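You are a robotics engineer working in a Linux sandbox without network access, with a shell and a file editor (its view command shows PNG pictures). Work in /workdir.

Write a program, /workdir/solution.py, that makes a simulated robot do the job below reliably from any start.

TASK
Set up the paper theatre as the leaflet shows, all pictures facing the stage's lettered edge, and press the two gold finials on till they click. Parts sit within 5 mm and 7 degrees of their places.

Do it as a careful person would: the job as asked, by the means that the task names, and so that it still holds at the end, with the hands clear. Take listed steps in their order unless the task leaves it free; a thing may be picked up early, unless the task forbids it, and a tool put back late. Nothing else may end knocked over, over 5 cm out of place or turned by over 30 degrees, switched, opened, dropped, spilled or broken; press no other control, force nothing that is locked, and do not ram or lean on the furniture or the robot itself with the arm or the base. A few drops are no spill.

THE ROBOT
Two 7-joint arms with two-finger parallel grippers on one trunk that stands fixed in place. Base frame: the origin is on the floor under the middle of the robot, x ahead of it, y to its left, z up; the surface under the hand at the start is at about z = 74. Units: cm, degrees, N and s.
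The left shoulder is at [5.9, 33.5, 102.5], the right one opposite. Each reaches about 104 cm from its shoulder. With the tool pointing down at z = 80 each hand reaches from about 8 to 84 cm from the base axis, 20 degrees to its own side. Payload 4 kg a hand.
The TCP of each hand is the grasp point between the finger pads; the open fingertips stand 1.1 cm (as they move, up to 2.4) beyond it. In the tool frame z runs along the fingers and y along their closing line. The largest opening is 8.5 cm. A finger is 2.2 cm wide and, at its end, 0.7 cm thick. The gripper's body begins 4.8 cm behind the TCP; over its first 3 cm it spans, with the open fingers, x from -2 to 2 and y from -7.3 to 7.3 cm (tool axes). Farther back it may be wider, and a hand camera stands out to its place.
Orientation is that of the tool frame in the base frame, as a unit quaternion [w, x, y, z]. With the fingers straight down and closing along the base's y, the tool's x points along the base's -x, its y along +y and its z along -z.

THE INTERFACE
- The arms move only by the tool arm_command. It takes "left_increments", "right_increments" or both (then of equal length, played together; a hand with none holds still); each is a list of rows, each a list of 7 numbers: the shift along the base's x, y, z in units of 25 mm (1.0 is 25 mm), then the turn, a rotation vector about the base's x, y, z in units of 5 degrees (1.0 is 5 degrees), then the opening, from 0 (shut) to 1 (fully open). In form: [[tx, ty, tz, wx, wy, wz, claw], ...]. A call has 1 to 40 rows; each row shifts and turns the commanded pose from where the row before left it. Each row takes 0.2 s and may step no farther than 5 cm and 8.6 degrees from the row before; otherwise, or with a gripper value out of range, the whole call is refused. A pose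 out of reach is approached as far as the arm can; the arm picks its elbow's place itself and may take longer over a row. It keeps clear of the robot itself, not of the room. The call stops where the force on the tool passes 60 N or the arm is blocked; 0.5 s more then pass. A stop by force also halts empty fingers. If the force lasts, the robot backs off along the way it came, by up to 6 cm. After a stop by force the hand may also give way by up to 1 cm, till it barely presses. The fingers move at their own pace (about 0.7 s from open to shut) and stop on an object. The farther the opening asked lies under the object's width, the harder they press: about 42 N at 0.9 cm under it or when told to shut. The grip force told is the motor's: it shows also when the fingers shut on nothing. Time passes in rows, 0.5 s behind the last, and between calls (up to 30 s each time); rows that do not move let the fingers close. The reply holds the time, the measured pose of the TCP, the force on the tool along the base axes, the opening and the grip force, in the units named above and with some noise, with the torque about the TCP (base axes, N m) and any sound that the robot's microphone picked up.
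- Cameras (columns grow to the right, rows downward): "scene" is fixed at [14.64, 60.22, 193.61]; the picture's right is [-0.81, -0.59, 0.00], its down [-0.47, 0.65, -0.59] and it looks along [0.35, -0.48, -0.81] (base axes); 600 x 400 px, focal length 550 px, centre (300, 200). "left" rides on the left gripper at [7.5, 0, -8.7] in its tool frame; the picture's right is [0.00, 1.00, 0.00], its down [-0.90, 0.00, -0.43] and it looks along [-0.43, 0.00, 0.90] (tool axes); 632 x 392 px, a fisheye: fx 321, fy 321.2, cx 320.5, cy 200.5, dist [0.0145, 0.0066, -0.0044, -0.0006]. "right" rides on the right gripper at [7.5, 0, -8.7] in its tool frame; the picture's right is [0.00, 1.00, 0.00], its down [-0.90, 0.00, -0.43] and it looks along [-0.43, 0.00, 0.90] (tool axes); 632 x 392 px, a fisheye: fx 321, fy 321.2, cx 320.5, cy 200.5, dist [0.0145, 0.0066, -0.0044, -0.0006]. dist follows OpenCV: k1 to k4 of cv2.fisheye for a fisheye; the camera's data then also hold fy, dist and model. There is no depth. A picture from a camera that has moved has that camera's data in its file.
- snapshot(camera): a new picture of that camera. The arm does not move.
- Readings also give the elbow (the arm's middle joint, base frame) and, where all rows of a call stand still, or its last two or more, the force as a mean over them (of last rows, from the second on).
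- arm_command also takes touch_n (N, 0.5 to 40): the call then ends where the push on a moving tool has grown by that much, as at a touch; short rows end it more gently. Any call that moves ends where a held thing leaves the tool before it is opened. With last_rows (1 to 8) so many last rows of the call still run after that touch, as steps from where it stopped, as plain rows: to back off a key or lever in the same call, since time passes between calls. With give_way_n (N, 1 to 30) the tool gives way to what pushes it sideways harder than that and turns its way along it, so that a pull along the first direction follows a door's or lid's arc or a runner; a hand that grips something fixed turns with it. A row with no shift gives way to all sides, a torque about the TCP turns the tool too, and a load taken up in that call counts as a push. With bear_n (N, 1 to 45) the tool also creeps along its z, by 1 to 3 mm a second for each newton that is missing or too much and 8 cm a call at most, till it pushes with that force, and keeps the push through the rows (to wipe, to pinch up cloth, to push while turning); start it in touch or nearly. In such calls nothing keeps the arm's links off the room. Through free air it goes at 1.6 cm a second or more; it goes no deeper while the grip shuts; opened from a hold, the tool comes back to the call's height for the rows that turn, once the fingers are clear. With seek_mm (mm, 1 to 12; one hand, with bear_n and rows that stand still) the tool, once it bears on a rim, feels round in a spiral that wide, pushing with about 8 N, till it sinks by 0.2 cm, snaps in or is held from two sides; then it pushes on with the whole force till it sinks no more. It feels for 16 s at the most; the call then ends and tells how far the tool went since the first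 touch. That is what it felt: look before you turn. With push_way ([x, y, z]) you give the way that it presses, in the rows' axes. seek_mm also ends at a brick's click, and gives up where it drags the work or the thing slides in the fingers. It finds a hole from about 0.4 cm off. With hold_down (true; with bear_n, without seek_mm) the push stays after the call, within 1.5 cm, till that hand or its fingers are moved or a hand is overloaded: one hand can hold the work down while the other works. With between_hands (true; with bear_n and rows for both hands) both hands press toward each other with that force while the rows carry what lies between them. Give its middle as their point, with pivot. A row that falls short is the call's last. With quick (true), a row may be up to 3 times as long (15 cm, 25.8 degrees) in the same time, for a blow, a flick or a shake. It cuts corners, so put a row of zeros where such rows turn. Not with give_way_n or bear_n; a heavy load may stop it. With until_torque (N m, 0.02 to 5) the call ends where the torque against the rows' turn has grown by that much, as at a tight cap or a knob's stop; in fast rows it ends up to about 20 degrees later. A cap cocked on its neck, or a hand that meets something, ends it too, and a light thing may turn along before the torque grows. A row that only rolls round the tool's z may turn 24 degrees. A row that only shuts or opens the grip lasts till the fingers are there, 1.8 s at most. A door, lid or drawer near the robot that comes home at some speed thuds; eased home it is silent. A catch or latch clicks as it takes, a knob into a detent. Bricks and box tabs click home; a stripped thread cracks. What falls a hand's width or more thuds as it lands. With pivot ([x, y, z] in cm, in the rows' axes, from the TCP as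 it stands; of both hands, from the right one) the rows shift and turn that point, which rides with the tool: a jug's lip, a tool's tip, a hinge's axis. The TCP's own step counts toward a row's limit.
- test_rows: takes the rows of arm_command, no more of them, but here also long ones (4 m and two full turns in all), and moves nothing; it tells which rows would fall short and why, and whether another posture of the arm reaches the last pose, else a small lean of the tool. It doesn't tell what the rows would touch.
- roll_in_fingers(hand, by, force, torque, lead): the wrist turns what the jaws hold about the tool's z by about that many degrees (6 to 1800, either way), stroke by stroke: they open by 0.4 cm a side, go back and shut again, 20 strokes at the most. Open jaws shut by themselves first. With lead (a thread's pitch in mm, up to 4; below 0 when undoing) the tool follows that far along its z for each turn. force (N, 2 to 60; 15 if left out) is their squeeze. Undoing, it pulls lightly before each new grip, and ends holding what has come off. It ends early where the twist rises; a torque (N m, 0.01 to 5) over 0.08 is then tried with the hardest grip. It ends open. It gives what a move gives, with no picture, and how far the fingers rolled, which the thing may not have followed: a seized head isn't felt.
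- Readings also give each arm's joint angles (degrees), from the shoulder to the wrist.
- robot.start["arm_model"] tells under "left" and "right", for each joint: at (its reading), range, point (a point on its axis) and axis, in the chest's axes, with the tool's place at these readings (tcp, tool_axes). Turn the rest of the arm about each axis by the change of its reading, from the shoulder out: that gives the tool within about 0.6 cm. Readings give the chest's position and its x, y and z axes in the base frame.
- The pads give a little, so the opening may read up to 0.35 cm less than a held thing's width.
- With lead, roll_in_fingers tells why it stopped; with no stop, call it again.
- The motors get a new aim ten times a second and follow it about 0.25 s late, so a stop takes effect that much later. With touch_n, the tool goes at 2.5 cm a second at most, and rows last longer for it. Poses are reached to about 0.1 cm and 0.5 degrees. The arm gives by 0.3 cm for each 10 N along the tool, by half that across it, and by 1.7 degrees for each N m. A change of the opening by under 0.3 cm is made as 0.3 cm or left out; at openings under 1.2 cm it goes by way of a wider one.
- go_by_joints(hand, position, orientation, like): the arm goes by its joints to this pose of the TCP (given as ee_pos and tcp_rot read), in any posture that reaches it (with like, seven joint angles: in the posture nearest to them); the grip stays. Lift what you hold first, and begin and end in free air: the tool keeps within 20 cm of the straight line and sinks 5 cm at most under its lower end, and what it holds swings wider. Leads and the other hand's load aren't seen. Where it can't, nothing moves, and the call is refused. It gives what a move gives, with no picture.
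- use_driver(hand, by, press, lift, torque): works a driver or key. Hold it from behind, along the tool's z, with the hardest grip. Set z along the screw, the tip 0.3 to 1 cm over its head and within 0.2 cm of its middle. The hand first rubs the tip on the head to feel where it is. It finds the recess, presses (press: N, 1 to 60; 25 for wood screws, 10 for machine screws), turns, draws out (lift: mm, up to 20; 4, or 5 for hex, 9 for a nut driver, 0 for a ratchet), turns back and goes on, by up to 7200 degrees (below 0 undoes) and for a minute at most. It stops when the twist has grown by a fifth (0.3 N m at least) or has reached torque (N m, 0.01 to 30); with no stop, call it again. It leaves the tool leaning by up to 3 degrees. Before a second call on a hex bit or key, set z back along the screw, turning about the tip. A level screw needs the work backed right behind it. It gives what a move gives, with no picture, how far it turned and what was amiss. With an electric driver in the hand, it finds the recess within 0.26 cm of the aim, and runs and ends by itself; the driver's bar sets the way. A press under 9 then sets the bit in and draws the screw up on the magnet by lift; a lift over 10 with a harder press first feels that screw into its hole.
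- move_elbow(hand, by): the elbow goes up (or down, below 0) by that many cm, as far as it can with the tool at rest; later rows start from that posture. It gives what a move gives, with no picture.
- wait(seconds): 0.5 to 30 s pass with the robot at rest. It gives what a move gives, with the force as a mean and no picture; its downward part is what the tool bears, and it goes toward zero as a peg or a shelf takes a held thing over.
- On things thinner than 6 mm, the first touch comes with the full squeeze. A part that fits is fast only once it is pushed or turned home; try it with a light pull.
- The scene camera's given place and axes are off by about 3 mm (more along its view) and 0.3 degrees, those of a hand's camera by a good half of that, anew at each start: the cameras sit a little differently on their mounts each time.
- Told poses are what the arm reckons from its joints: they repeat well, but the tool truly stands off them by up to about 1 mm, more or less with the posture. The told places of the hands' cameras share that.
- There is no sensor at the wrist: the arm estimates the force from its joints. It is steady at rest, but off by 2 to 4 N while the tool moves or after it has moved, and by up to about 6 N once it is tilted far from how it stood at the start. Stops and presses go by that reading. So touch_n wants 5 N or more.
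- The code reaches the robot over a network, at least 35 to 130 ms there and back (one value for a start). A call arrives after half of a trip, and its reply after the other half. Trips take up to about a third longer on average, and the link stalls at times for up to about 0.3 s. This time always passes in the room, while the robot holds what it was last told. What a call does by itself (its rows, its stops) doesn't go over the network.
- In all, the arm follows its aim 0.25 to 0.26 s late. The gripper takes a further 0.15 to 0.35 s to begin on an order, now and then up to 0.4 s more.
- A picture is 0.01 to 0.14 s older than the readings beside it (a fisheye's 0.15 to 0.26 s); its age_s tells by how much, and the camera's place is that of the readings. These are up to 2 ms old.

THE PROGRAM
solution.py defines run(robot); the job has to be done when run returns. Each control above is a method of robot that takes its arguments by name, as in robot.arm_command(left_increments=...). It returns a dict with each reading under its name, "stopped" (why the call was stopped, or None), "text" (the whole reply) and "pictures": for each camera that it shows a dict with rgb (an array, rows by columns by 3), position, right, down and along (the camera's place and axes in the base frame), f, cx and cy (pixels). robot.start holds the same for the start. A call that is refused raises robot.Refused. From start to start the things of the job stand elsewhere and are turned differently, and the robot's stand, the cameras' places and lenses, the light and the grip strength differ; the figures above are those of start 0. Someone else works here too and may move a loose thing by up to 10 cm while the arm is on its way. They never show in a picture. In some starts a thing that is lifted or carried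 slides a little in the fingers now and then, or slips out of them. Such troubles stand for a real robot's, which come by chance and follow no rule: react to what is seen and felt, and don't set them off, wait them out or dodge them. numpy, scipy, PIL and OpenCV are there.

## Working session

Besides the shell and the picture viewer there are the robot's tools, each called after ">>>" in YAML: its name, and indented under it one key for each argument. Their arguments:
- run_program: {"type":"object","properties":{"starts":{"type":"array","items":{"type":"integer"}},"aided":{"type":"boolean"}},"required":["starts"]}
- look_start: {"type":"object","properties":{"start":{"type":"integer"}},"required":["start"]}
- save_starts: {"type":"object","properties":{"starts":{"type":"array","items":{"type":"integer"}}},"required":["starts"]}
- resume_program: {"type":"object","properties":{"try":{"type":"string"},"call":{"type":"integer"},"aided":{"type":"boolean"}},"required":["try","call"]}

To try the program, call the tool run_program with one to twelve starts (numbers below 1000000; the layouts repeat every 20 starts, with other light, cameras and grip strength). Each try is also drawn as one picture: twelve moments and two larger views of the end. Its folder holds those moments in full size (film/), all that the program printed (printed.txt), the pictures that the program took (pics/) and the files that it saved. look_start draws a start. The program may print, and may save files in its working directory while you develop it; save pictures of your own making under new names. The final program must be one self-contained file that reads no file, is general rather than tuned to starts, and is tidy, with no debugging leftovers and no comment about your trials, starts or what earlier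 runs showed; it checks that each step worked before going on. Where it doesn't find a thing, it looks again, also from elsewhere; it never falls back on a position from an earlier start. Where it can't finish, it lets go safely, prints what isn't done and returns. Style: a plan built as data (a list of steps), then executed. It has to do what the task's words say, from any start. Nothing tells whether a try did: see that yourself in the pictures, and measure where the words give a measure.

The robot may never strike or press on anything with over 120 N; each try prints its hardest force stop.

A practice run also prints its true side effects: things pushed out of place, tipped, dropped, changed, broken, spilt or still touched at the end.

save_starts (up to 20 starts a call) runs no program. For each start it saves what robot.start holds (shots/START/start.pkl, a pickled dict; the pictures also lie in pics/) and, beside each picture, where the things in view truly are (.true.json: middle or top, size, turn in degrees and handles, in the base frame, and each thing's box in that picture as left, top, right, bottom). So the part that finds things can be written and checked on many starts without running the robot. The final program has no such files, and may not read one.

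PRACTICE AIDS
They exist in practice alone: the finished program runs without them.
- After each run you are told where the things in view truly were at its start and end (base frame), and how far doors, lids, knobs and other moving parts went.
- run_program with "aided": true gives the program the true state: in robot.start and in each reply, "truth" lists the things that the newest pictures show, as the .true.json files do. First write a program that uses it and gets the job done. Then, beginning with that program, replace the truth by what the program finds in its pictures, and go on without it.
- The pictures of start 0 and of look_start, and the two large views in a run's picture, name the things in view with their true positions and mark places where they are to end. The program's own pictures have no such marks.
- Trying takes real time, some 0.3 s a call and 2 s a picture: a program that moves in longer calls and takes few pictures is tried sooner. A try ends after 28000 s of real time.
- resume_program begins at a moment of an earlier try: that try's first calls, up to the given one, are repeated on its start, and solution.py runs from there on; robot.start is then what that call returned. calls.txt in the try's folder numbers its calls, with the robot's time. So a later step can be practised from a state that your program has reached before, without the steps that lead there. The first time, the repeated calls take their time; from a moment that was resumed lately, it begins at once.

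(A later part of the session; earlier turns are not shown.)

View /workdir/tmp/m0.png

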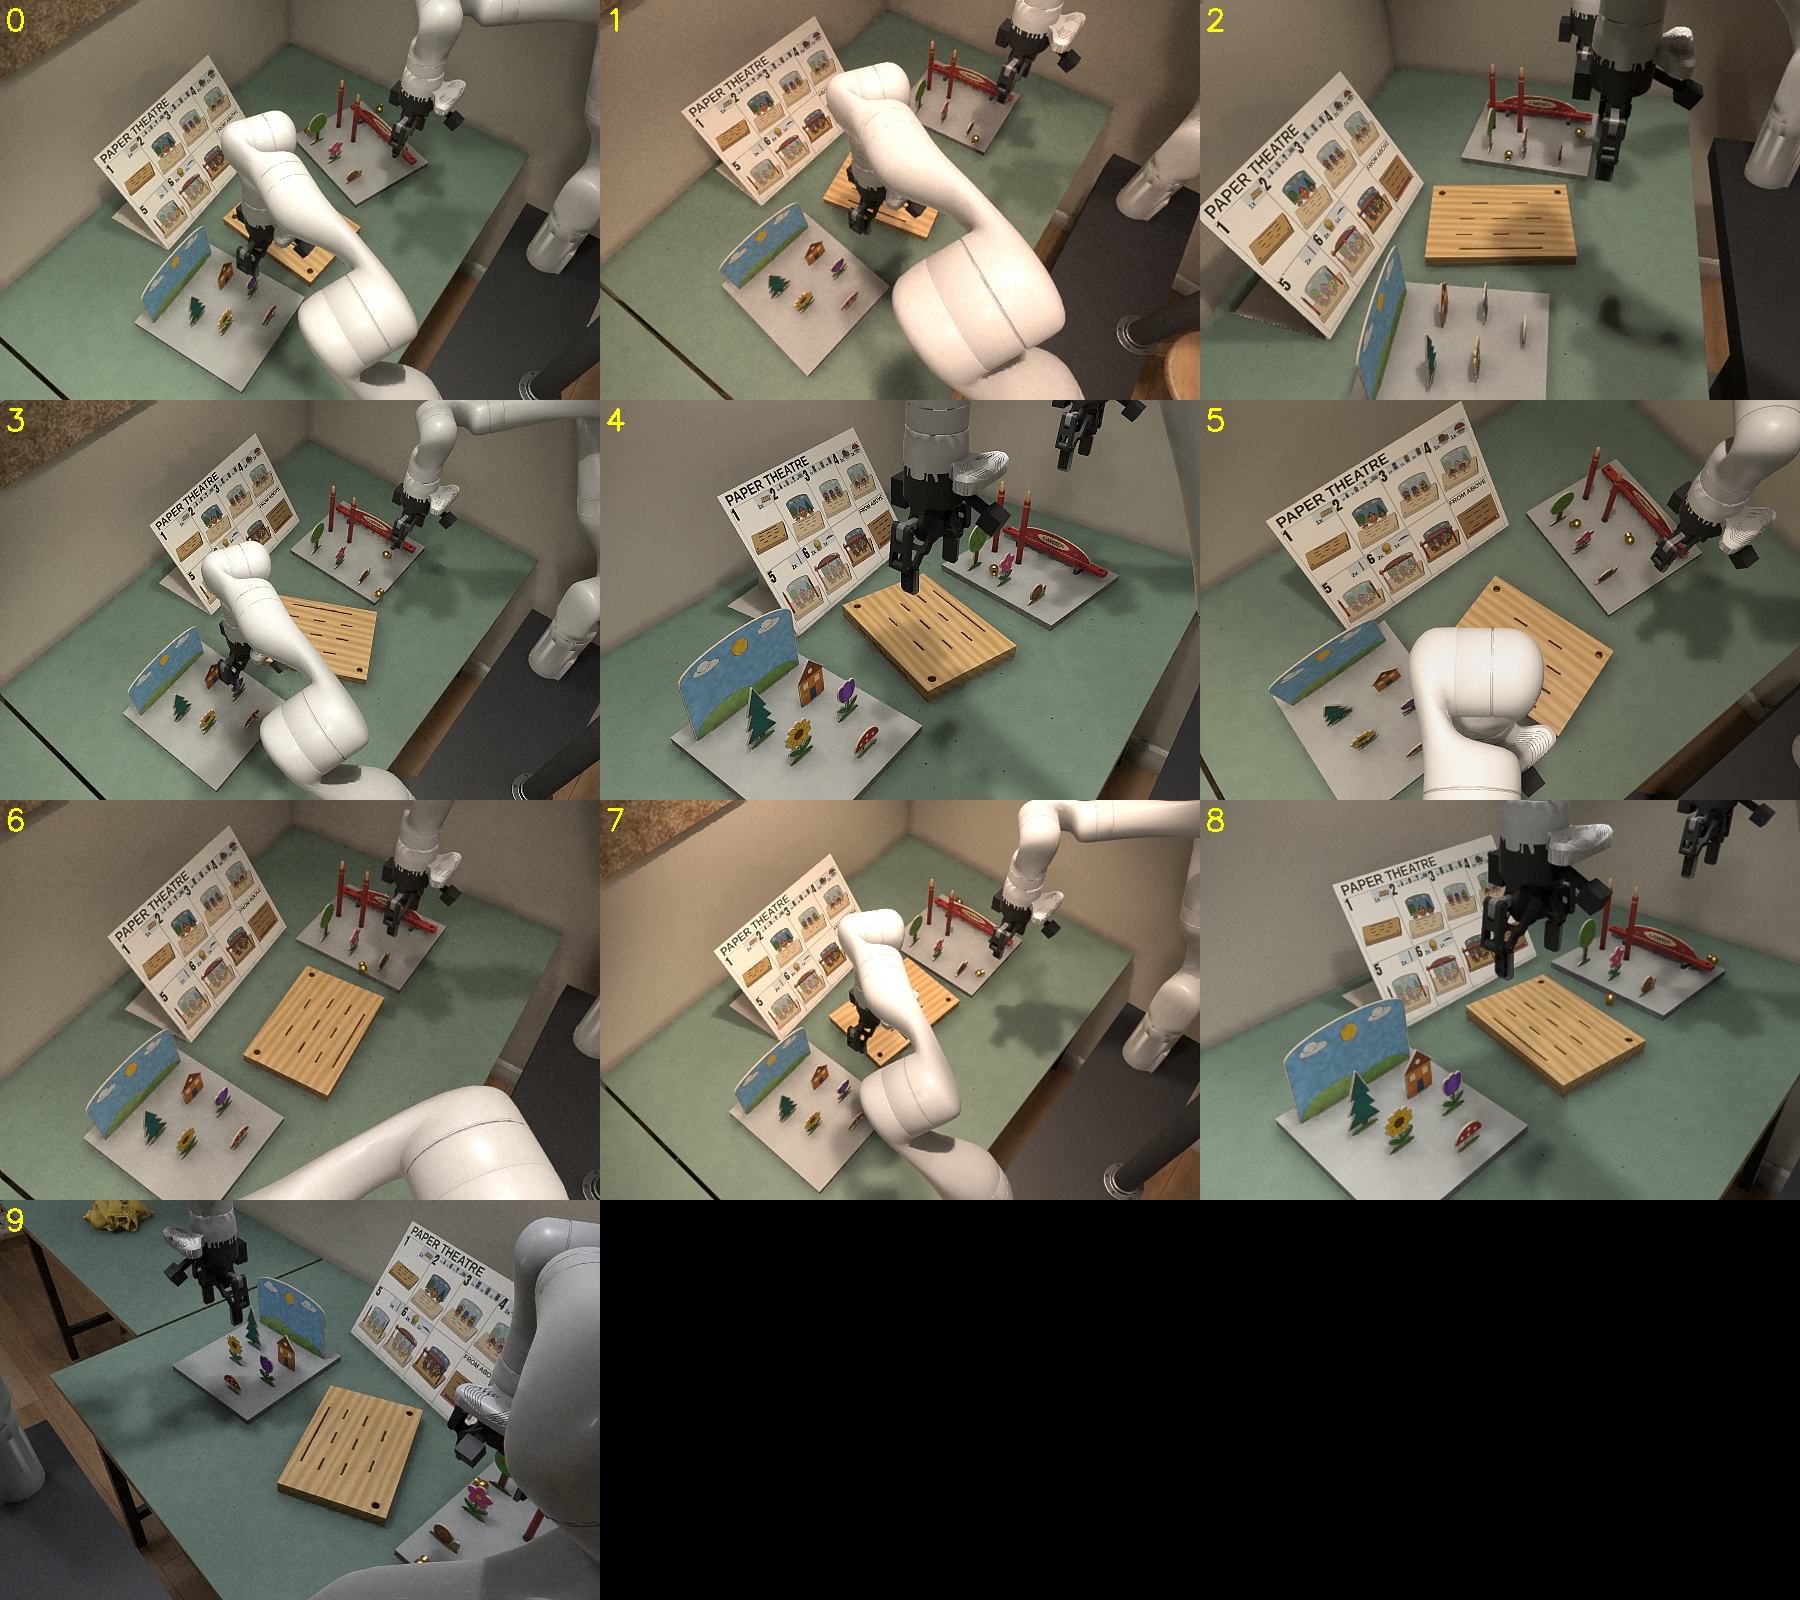

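View /workdir/tmp/m1.png

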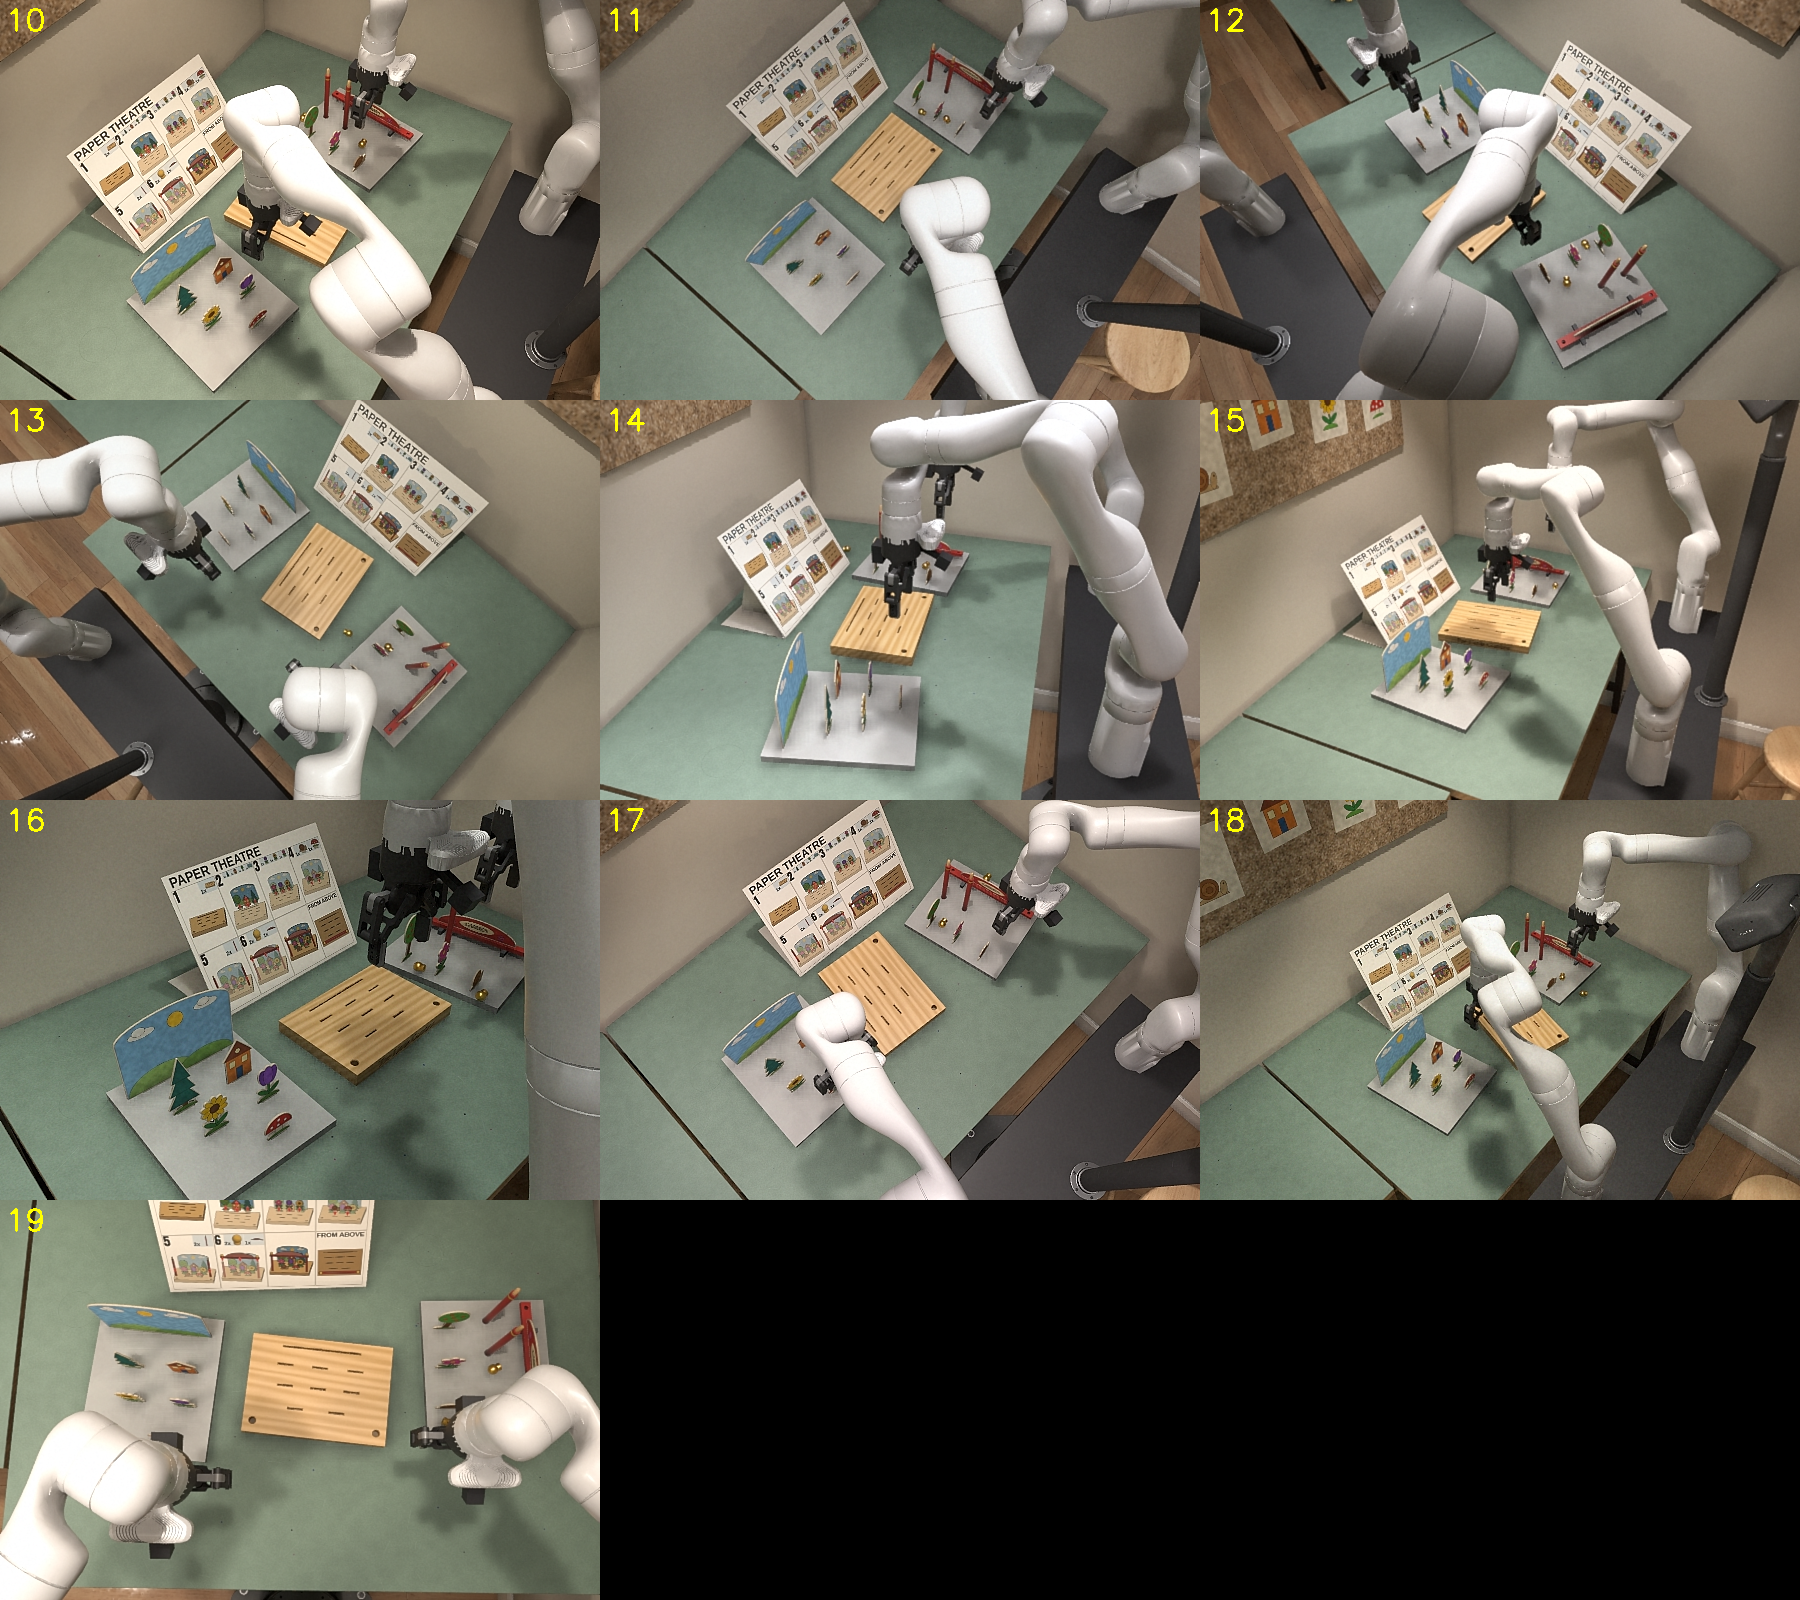

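```bash
cd /workdir
cat > base.py <<'E'
import numpy as np, cv2, time, pickle
from scipy.spatial.transform import Rotation as Rot

DOWN = np.array([[-1., 0, 0], [0, 1, 0], [0, 0, -1]])
def rz(a): return Rot.from_euler('z', a, degrees=True).as_matrix()
def ry(a): return Rot.from_euler('y', a, degrees=True).as_matrix()
def rx(a): return Rot.from_euler('x', a, degrees=True).as_matrix()
def q2m(q): return Rot.from_quat([q[1], q[2], q[3], q[0]]).as_matrix()
def m2q(R):
    q = Rot.from_matrix(R).as_quat(); return [q[3], q[0], q[1], q[2]]

class Bot:
    def __init__(s, robot):
        s.r = robot; s.last = robot.start
        s.p = {h: np.array(robot.start[h + '_ee_pos'], float) for h in ('left', 'right')}
        s.R = {h: q2m(robot.start[h + '_tcp_rot']) for h in ('left', 'right')}
        s.g = {h: min(1, robot.start[h + '_opening'] / 8.5) for h in ('left', 'right')}
        s.log = []
    def rows(s, h, p, R, g, step=4.0, turn=8.0):
        d = np.asarray(p, float) - s.p[h]
        w = np.degrees(Rot.from_matrix(R @ s.R[h].T).as_rotvec())
        n = max(1, int(np.ceil(max(np.linalg.norm(d) / step, np.linalg.norm(w) / turn))))
        return [[*(d / n / 2.5), *(w / n / 5), g] for _ in range(n)]
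    def move(s, h, p=None, R=None, g=None, step=4.0, turn=8.0, still=0, **kw):
        p = s.p[h] if p is None else np.asarray(p, float)
        R = s.R[h] if R is None else R
        g = s.g[h] if g is None else g
        rows = s.rows(h, p, R, g, step, turn) + [[0, 0, 0, 0, 0, 0, g]] * still
        rows = [[float(v) for v in r] for r in rows]
        for i in range(0, len(rows), 40):
            t = time.time()
            r = s.r.arm_command(**{h + '_increments': rows[i:i + 40]}, **kw)
            s.last = r
            if r['stopped']: break
        s.g[h] = g
        pm, Rm = np.array(r[h + '_ee_pos']), q2m(r[h + '_tcp_rot'])
        print(h, 'to', np.round(p, 2), 'err', np.round(pm - p, 2), np.round(np.degrees(Rot.from_matrix(Rm @ R.T).as_rotvec()), 1), 'F', r[h + '_wrist_force'], 'open', r[h + '_opening'], r[h + '_grasp_force'], 'J', r[h + '_joint angles'], 'stop', r['stopped'], 't', r['time'], list(r.get('pictures', {})), round(time.time() - t, 1))
        if r['stopped'] or kw or np.linalg.norm(pm - p) > 0.6: s.p[h], s.R[h] = pm, Rm
        else: s.p[h], s.R[h] = p, R
        return r
    def snap(s, cam, name):
        t = time.time()
        r = s.r.snapshot(camera=cam)
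        s.last = r
        pic = dict(r['pictures'][cam]); pic['reading'] = {k: v for k, v in r.items() if k not in ('pictures', 'text')}
        pickle.dump(pic, open(name + '.pkl', 'wb'))
        print('snap', name, round(time.time() - t, 1), r['time'])
        return pic
E
cat > ex1.py <<'E'
def run(robot):
    b = Bot(robot)
    r = b.move('right', [45, -30, 108], DOWN)
    print(r['text'])
    b.move('left', [62, 0, 108], DOWN, still=2); b.snap('left', 'stage_hi')
    b.move('left', [62, 0, 92], DOWN, still=2); b.snap('left', 'stage_lo')
    for i, y in enumerate([12, 0, -12]):
        b.move('left', [72, y, 100], ry(-35) @ DOWN, still=2); b.snap('left', f'leaf{i}')
    for i, y in enumerate([-12, 0, 12]):
        b.move('left', [72, y, 90], ry(-35) @ DOWN, still=2); b.snap('left', f'leafb{i}')
    b.move('left', [60, 10, 105], DOWN)
    b.move('left', [45, 27, 100], DOWN)
    b.move('left', [45, 27, 88], ry(-25) @ DOWN, still=2); b.snap('left', f'lb')
    b.move('left', [45, 35, 108], DOWN)
    b.move('right', [50, -30, 90], ry(-25) @ DOWN, still=2); b.snap('right', f'rb')
    b.move('right', [50, -30, 104], DOWN)
    b.move('right', [66, -35, 104], DOWN, still=2); b.snap('right', f'rb2')
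    b.snap('scene', 'scene')
E
cat base.py ex1.py > solution.py
```

```text
(no output)
```

>>> run_program:
  starts: [0]
  aided: true

```text
start 0: the program crashed; ended at 4 s after 3 calls; force stops 0; side effects: none; picture: runs/002_start0/film.png
truly, at the start (base frame, cm): theatre stage middle [62.5, -2.2, 75.5], turned 176.0 degrees; sky backdrop cut-out middle [72.8, 27.1, 82.6], turned -86.0 degrees; apple tree cut-out middle [73.7, -29.7, 80.7], turned -109.0 degrees; cottage cut-out middle [65.3, 20.0, 79.5], turned -86.0 degrees; fir tree cut-out middle [64.5, 31.0, 80.8], turned -86.0 degrees; pink flower cut-out middle [65.8, -27.0, 78.9], turned -109.0 degrees; sunflower cut-out middle [57.6, 28.9, 78.9], turned -86.0 degrees; tulip cut-out middle [58.4, 18.5, 78.8], turned -86.0 degrees; toadstool cut-out middle [51.2, 21.4, 77.2], turned -86.0 degrees; snail cut-out middle [57.8, -24.2, 77.1], turned -109.0 degrees; theatre post middle [72.2, -38.8, 83.9], turned -109.0 degrees; theatre post middle [65.6, -36.5, 83.9], turned -109.0 degrees; theatre arch middle [59.8, -42.7, 79.1], turned 161.0 degrees; gold finial middle [78.1, -31.6, 76.6], turned -38.0 degrees; gold finial middle [66.3, -52.6, 75.2], turned -74.0 degrees; slotted scenery board middle [61.8, 26.3, 74.8], turned -86.0 degrees
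truly, at the end (base frame, cm): theatre stage middle [62.5, -2.2, 75.5], turned 176.0 degrees; sky backdrop cut-out middle [72.8, 27.1, 82.6], turned -86.0 degrees; apple tree cut-out middle [73.7, -29.7, 80.7], turned -109.0 degrees; cottage cut-out middle [65.3, 20.0, 79.5], turned -86.0 degrees; fir tree cut-out middle [64.5, 31.0, 80.8], turned -86.0 degrees; pink flower cut-out middle [65.8, -27.0, 78.9], turned -109.0 degrees; sunflower cut-out middle [57.6, 28.9, 78.9], turned -86.0 degrees; tulip cut-out middle [58.4, 18.5, 78.8], turned -86.0 degrees; toadstool cut-out middle [51.2, 21.4, 77.2], turned -86.0 degrees; snail cut-out middle [57.8, -24.2, 77.1], turned -109.0 degrees; theatre post middle [72.2, -38.8, 83.9], turned -109.0 degrees; theatre post middle [65.6, -36.5, 83.9], turned -109.0 degrees; theatre arch middle [59.8, -42.7, 79.1], turned 161.0 degrees; gold finial middle [78.1, -31.6, 76.6], turned -38.0 degrees; gold finial middle [66.3, -52.6, 75.2], turned -74.0 degrees; arch parts board middle [62.5, -34.8, 75.4], turned -109.0 degrees
right to [ 45. -30. 108.] err [-0.05 -0.07  0.  ] [0.2 0.  0. ] F [0.1, -0.5, -1.4] open 8.51 0.0 J [-28.5, 15.2, -42.7, 86.8, 10.1, 81.9, 165.4] stop None t 1.4 [] 1.6
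time: 1.4
left_ee_pos: [50.1, 20.92, 105.33]
left_tcp_rot: [0.001, 0.003, 1.0, 0.002]
left_wrist_force: [0.2, 0.3, -0.2]
left_moment: [-0.08, 0.05, 0.05]
left_opening: 8.51
left_grasp_force: 0.1
left_joint angles: [-11.8, 26.3, -43.5, 78.6, 18.2, 82.2, 149.2]
left_elbow: [23.69, 37.4, 140.4]
right_ee_pos: [44.95, -30.07, 108.0]
right_tcp_rot: [0.0, 0.0, 1.0, 0.002]
right_wrist_force: [0.1, -0.5, -1.4]
right_moment: [0.06, 0.14, 0.07]
right_opening: 8.51
right_grasp_force: 0.0
right_joint angles: [-28.5, 15.2, -42.7, 86.8, 10.1, 81.9, 165.4]
right_elbow: [15.0, -38.71, 143.19]
right joints allow a turn about the tool's z of: [350.0, -10.0]
chest position: [0.0, 0.01, 102.48]
chest axes: [[1.0, 0.0, 0.0], [0.0, 1.0, 0.0], [0.0, 0.0, 1.0]]
left to [ 62.   0. 108.] err [-0.48  0.84 -0.21] [ 0.  -0.5 -0.1] F [-0.3, 0.1, -0.2] open 8.51 0.1 J [29.7, 60.3, -32.5, 1.9, 32.1, 117.7, 149.3] stop None t 3.9 [] 2.9
Traceback (most recent call last):
  File "solution.py", line 53, in run
    b.move('left', [62, 0, 108], DOWN, still=2); b.snap('left', 'stage_hi')
                                                 ~~~~~~^^^^^^^^^^^^^^^^^^^^
  File "solution.py", line 47, in snap
    print('snap', name, round(time.time() - t, 1), r['time'])
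                                                   ~^^^^^^^^
KeyError: 'time'
```

```bash
cd /workdir; sed -i "s/round(time.time() - t, 1), r\['time'\])/round(time.time() - t, 1))/; s/        s.last = r\n        pic/        pic/" base.py
python3 - <<'E'
s=open('/workdir/base.py').read()
s=s.replace("""        s.last = r
        pic = dict(r['pictures'][cam]); pic['reading'] = {k: v for k, v in r.items() if k not in ('pictures', 'text')}""","""        pic = dict(r['pictures'][cam]); pic['reading'] = {k: v for k, v in s.last.items() if k not in ('pictures', 'text')}; pic['reply'] = {k: v for k, v in r.items() if k != 'pictures'}""")
open('/workdir/base.py','w').write(s)
E
cat > ex1.py <<'E'
def run(robot):
    b = Bot(robot)
    r = b.move('right', [45, -30, 108], DOWN)
    b.move('left', [58, 3, 100], DOWN, still=2); p = b.snap('left', 'stage_hi'); print(p['reply'])
    b.move('left', [60, 0, 88], DOWN, still=2); b.snap('left', 'stage_lo')
    for i, y in enumerate([12, 0, -12]):
        b.move('left', [72, y, 100], ry(-35) @ DOWN, still=2); b.snap('left', f'leaf{i}')
    for i, y in enumerate([-12, 0, 12]):
        b.move('left', [72, y, 90], ry(-35) @ DOWN, still=2); b.snap('left', f'leafb{i}')
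    b.move('left', [55, 10, 102], DOWN)
    b.move('left', [45, 27, 100], DOWN)
    b.move('left', [45, 27, 88], ry(-25) @ DOWN, still=2); b.snap('left', f'lb')
    b.move('left', [45, 35, 108], DOWN)
    b.move('right', [50, -30, 90], ry(-25) @ DOWN, still=2); b.snap('right', f'rb')
    b.move('right', [50, -30, 104], DOWN)
    b.move('right', [66, -35, 104], DOWN, still=2); b.snap('right', f'rb2')
    b.snap('scene', 'scene')
    print(robot.test_rows(right_increments=[[8, 0, 0, 0, 0, 0, 1]]))
E
cat base.py ex1.py > solution.py
```

```text
(no output)
```

>>> run_program:
  starts: [0]
  aided: true

```text
start 0: the program ran to its end; ended at 30 s after 29 calls; force stops 0; side effects: none; picture: runs/003_start0/film.png
truly, at the start (base frame, cm): theatre stage middle [62.5, -2.2, 75.5], turned 176.0 degrees; sky backdrop cut-out middle [72.8, 27.1, 82.6], turned -86.0 degrees; apple tree cut-out middle [73.7, -29.7, 80.7], turned -109.0 degrees; cottage cut-out middle [65.3, 20.0, 79.5], turned -86.0 degrees; fir tree cut-out middle [64.5, 31.0, 80.8], turned -86.0 degrees; pink flower cut-out middle [65.8, -27.0, 78.9], turned -109.0 degrees; sunflower cut-out middle [57.6, 28.9, 78.9], turned -86.0 degrees; tulip cut-out middle [58.4, 18.5, 78.8], turned -86.0 degrees; toadstool cut-out middle [51.2, 21.4, 77.2], turned -86.0 degrees; snail cut-out middle [57.8, -24.2, 77.1], turned -109.0 degrees; theatre post middle [72.2, -38.8, 83.9], turned -109.0 degrees; theatre post middle [65.6, -36.5, 83.9], turned -109.0 degrees; theatre arch middle [59.8, -42.7, 79.1], turned 161.0 degrees; gold finial middle [78.1, -31.6, 76.6], turned -38.0 degrees; gold finial middle [66.3, -52.6, 75.2], turned -74.0 degrees; slotted scenery board middle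 [61.8, 26.3, 74.8], turned -86.0 degrees
truly, at the end (base frame, cm): theatre stage middle [62.5, -2.2, 75.5], turned 176.0 degrees; sky backdrop cut-out middle [72.8, 27.1, 82.6], turned -86.0 degrees; apple tree cut-out middle [73.7, -29.7, 80.7], turned -109.0 degrees; cottage cut-out middle [65.3, 20.0, 79.5], turned -86.0 degrees; fir tree cut-out middle [64.5, 31.0, 80.8], turned -86.0 degrees; pink flower cut-out middle [65.8, -27.0, 78.9], turned -109.0 degrees; sunflower cut-out middle [57.6, 28.9, 78.9], turned -86.0 degrees; tulip cut-out middle [58.4, 18.5, 78.8], turned -86.0 degrees; toadstool cut-out middle [51.2, 21.4, 77.2], turned -86.0 degrees; snail cut-out middle [57.8, -24.2, 77.1], turned -109.0 degrees; theatre post middle [72.2, -38.8, 83.9], turned -109.0 degrees; theatre post middle [65.6, -36.5, 83.9], turned -109.0 degrees; theatre arch middle [59.8, -42.7, 79.1], turned 161.0 degrees; gold finial middle [78.1, -31.6, 76.6], turned -38.0 degrees; gold finial middle [66.3, -52.6, 75.2], turned -74.0 degrees; arch parts board middle [62.5, -34.8, 75.4], turned -109.0 degrees
 by 14.6 cm and 0.0 degrees; no clear posture reaches the last pose from here)', 'right hand would fall short': 'row 1 (row 1: joint 7 at its end (1 is at the shoulder); short by 14.6 cm and 0.0 degrees; no clear posture reaches the last pose from here)', 'truth': [{'name': 'theatre stage', 'centre': [62.5, -2.2, 75.5], 'size': [29.0, 20.5, 3.0], 'yaw': 176.0, 'tilt': 0, 'foot_top_z': [74.0, 77.0]}, {'name': 'sky backdrop cut-out', 'centre': [72.8, 27.1, 82.6], 'size': [21.9, 0.3, 16.3], 'yaw': -86.0, 'tilt': 0, 'foot_top_z': [74.4, 90.7]}, {'name': 'apple tree cut-out', 'centre': [73.7, -29.7, 80.7], 'size': [6.1, 0.3, 12.5], 'yaw': -109.0, 'tilt': 2, 'foot_top_z':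 [74.4, 87.0]}, {'name': 'cottage cut-out', 'centre': [65.3, 20.0, 79.5], 'size': [6.1, 0.3, 10.1], 'yaw': -86.0, 'tilt': 0, 'foot_top_z': [74.4, 84.5]}, {'name': 'fir tree cut-out', 'centre': [64.5, 31.0, 80.8], 'size': [5.9, 0.3, 12.7], 'yaw': -86.0, 'tilt': 0, 'foot_top_z': [74.4, 87.1]}, {'name': 'pink flower cut-out', 'centre': [65.8, -27.0, 78.9], 'size': [4.9, 0.3, 8.9], 'yaw': -109.0, 'tilt': 0, 'foot_top_z': [74.4, 83.3]}, {'name': 'sunflower cut-out', 'centre': [57.6, 28.9, 78.9], 'size': [4.9, 0.3, 8.9], 'yaw': -86.0, 'tilt': 0, 'foot_top_z': [74.4, 83.3]}, {'name': 'tulip cut-out', 'centre': [58.4, 18.5, 78.8], 'size': [4.7, 0.3, 8.7], 'yaw': -86.0, 'tilt': 0, 'foot_top_z': [74.4, 83.1]}, {'name': 'toadstool cut-out', 'centre': [51.2, 21.4, 77.2], 'size': [5.5, 0.3, 5.5], 'yaw': -86.0, 'tilt': 0, 'foot_top_z': [74.4, 79.9]}, {'name': 'snail cut-out', 'centre': [57.8, -24.2, 77.1], 'size': [5.7, 0.3, 5.4], 'yaw': -109.0, 'tilt': 0, 'foot_top_z': [74.4, 79.8]}, {'name': 'theatre post', 'centre': [72.2, -38.8, 83.9], 'size': [1.4, 1.4, 19.0], 'yaw': -109.0, 'tilt': 0, 'foot_top_z': [74.4, 93.4]}, {'name': 'theatre post', 'centre': [65.6, -36.5, 83.9], 'size': [1.4, 1.4, 19.0], 'yaw': -109.0, 'tilt': 0, 'foot_top_z': [74.4, 93.4]}, {'name': 'theatre arch', 'centre': [59.8, -42.7, 79.1], 'size': [27.6, 2.0, 4.7], 'yaw': 161.0, 'tilt': 0, 'foot_top_z': [76.8, 81.5]}, {'name': 'gold finial', 'centre': [78.1, -31.6, 76.6], 'size': [2.2, 2.2, 2.6], 'yaw': -38.0, 'tilt': 95, 'foot_top_z': [75.3, 78.0]}, {'name': 'gold finial', 'centre': [66.3, -52.6, 75.2], 'size': [2.2, 2.2, 2.6], 'yaw': -74.0, 'tilt': 160, 'foot_top_z': [73.5, 76.9]}, {'name': 'arch parts board', 'centre': [62.5, -34.8, 75.4], 'size': [26.0, 30.0, 2.8], 'yaw': -109.0, 'tilt': 0, 'foot_top_z': [74.0,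 76.8]}], 'pictures': {}}
```

```bash
cd /workdir; ls runs/003_start0 runs/003_start0/pics runs/003_start0/film; cut -c1-260 runs/003_start0/printed.txt; head -8 runs/003_start0/calls.txt | cut -c1-300; ls
```

```text
runs/003_start0:
calls.txt
film
film.png
lb.pkl
leaf0.pkl
leaf1.pkl
leaf2.pkl
leafb0.pkl
leafb1.pkl
leafb2.pkl
pics
printed.txt
rb.pkl
rb2.pkl
scene.pkl
solution.py
stage_hi.pkl
stage_lo.pkl

runs/003_start0/film:
00_0s.png
01_5s.png
02_5s.png
03_11s.png
04_18s.png
05_18s.png
06_24s.png
07_24s.png
08_30s.png
09_30s.png
10_30s.png
11_30s.png

runs/003_start0/pics:
000_left.json
000_left.png
000_right.json
000_right.png
000_scene.json
000_scene.png
003_left.json
003_left.png
006_left.json
006_left.png
008_left.json
008_left.png
010_left.json
010_left.png
013_left.json
013_left.png
015_left.json
015_left.png
017_left.json
017_left.png
019_left.json
019_left.png
024_left.json
024_left.png
028_right.json
028_right.png
032_right.json
032_right.png
033_scene.json
033_scene.png
right to [ 45. -30. 108.] err [-0.05 -0.07  0.  ] [0.2 0.  0. ] F [0.1, -0.5, -1.4] open 8.51 0.0 J [-28.5, 15.2, -42.7, 86.8, 10.1, 81.9, 165.4] stop None t 1.4 [] 1.4
left to [ 58.   3. 100.] err [ 0.04 -0.1  -0.04] [0.  0.1 0.2] F [1.0, -1.3, -0.6] open 8.51 0.0 J [16.0, 47.7, -37.6, 50.0, 26.8, 89.1, 135.9] stop None t 3.5 [] 2.4
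snap stage_hi 1.6
{'stopped': None, 'text': 'taken', 'taken': '', 'truth': [{'name': 'theatre stage', 'centre': [62.5, -2.2, 75.5], 'size': [29.0, 20.5, 3.0], 'yaw': 176.0, 'tilt': 0, 'foot_top_z': [74.0, 77.0]}, {'name': 'sky backdrop cut-out', 'centre': [72.8, 27.1, 82.6], 's
left to [60.  0. 88.] err [ 0.01 -0.02 -0.08] [-0.1  0.1  0.2] F [-0.5, 0.8, -2.0] open 8.51 0.1 J [18.1, 56.8, -35.1, 54.0, 29.5, 76.6, 133.1] stop None t 5.3 [] 1.4
snap stage_lo 2.2
left to [ 72.  12. 100.] err [ 0.02 -0.04 -0.02] [ 0.   0.3 -0.1] F [1.0, -0.2, -2.8] open 8.51 0.0 J [7.9, 37.3, -27.7, 77.1, 46.5, 44.6, 127.0] stop None t 7.5 [] 2.1
snap leaf0 1.5
left to [ 72.   0. 100.] err [ 0.   -0.07 -0.02] [0.1 0.3 0. ] F [1.4, -0.2, -2.7] open 8.51 0.1 J [22.6, 44.8, -25.5, 62.2, 48.1, 54.7, 121.6] stop None t 9.2 [] 1.6
snap leaf1 1.6
left to [ 72. -12. 100.] err [-0.03 -0.08 -0.07] [ 0.1  0.1 -0.1] F [2.6, -0.1, -3.4] open 8.51 0.1 J [36.6, 57.2, -23.7, 35.9, 48.2, 68.0, 124.0] stop None t 10.8 [] 1.6
snap leaf2 1.7
left to [ 72. -12.  90.] err [ 0.03 -0.03 -0.06] [ 0.1  0.1 -0.1] F [0.8, -1.5, -1.4] open 8.51 0.1 J [35.9, 60.3, -20.4, 47.5, 51.1, 55.8, 114.5] stop None t 12.4 [] 1.5
snap leafb0 1.4
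left to [72.  0. 90.] err [ 0.03 -0.01  0.03] [-0.   0.1 -0.3] F [1.7, -1.4, -1.5] open 8.51 0.1 J [24.0, 49.6, -20.5, 71.2, 54.8, 42.7, 110.6] stop None t 14.0 [] 1.6
snap leafb1 1.4
left to [72. 12. 90.] err [ 0.02 -0.06  0.01] [-0.   0.1 -0.3] F [0.5, -1.5, -2.7] open 8.51 0.1 J [11.7, 42.9, -20.1, 85.4, 56.8, 31.7, 113.4] stop None t 15.6 [] 1.5
snap leafb2 1.4
left to [ 55.  10. 102.] err [ 0.04 -0.03  0.04] [0.  0.  0.1] F [-0.1, -1.3, -1.1] open 8.51 0.1 J [5.5, 38.8, -40.6, 64.2, 24.2, 84.9, 138.4] stop None t 17.7 [] 1.9
left to [ 45.  27. 100.] err [ 0.   -0.03  0.03] [0. 0. 0.] F [1.7, -1.1, 0.0] open 8.51 0.0 J [-25.4, 20.4, -46.0, 97.3, 15.5, 69.0, 155.6] stop None t 19.2 [] 2.0
left to [45. 27. 88.] err [ 0.02 -0.08  0.02] [-0.   0.2  0.2] F [1.4, 0.0, -2.9] open 8.51 0.1 J [-7.5, 16.8, -24.8, 133.8, 64.2, 14.7, 104.4] stop None t 21.5 [] 2.7
snap lb 1.7
left to [ 45.  35. 108.] err [ 0.   -0.03 -0.08] [-0.1 -0.1 -0.1] F [0.5, 1.0, -0.7] open 8.51 0.1 J [-49.6, 22.6, -67.7, 86.6, 20.9, 84.6, 161.6] stop None t 24.1 [] 2.2
right to [ 50. -30.  90.] err [-0.06 -0.01 -0.02] [-0.1  0.  -0. ] F [0.6, 0.0, 0.2] open 8.51 0.0 J [-23.5, 20.4, -36.3, 125.0, 51.5, 20.2, 125.3] stop None t 26.2 [] 2.3
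snap rb 1.4
right to [ 50. -30. 104.] err [ 0.03  0.05 -0.06] [0.2 0.  0.1] F [-0.8, -0.8, 0.6] open 8.51 0.0 J [-32.7, 29.4, -59.0, 83.5, 25.0, 81.2, 153.4] stop None t 28.0 [] 1.6
right to [ 66. -35. 104.] err [-0.01 -0.02 -0.02] [0.1 0.2 0.1] F [-1.0, 0.2, 0.0] open 8.51 0.1 J [-17.3, 49.7, -49.6, 42.6, 35.8, 98.3, 165.9] stop None t 30.0 [] 1.9
snap rb2 1.7
snap scene 0.6
{'stopped': None, 'text': 'right hand would fall short: row 1 (row 1: joint 7 at its end (1 is at the shoulder); short by 14.6 cm and 0.0 degrees; no clear posture reaches the last pose from here)', 'right hand would fall short': 'row 1 (row 1: joint 7 at its 
1 1.4 s arm_command
2 3.5 s arm_command
3 3.6 s snapshot
4 5.3 s arm_command
5 5.4 s snapshot
6 7.5 s arm_command
7 7.6 s snapshot
8 9.2 s arm_command
base.py
ex1.py
pics
runs
shots
solution.py
start0
tmp
```

```bash
cd /workdir; cat > mont.py <<'E'
import sys, cv2, pickle, numpy as np
def load(f):
    if f.endswith('.pkl'): return pickle.load(open(f,'rb'))['rgb'][:,:,::-1].copy()
    return cv2.imread(f)
def mont(files, out, cols=2, scale=1.5, flip=True):
    ims=[]
    for f in files:
        im=load(f) if isinstance(f,str) else f
        if flip: im=im[::-1,::-1]
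        ims.append(cv2.resize(im,None,fx=scale,fy=scale,interpolation=cv2.INTER_CUBIC))
    H=max(i.shape[0] for i in ims); W=max(i.shape[1] for i in ims)
    ims=[cv2.copyMakeBorder(i,0,H-i.shape[0],0,W-i.shape[1],cv2.BORDER_CONSTANT) for i in ims]
    while len(ims)%cols: ims.append(np.zeros_like(ims[0]))
    cv2.imwrite(out,np.vstack([np.hstack(ims[r:r+cols]) for r in range(0,len(ims),cols)]))
if __name__=='__main__':
    mont(sys.argv[4:],sys.argv[1],int(sys.argv[2]),float(sys.argv[3]))
E
R=runs/003_start0; python3 mont.py tmp/a.png 2 1.5 $R/leaf0.pkl $R/leaf1.pkl $R/leaf2.pkl $R/leafb0.pkl $R/leafb1.pkl $R/leafb2.pkl;  python3 mont.py tmp/b.png 2 1.5 $R/stage_hi.pkl $R/stage_lo.pkl $R/lb.pkl $R/rb.pkl $R/rb2.pkl
```

```text
(no output)
```

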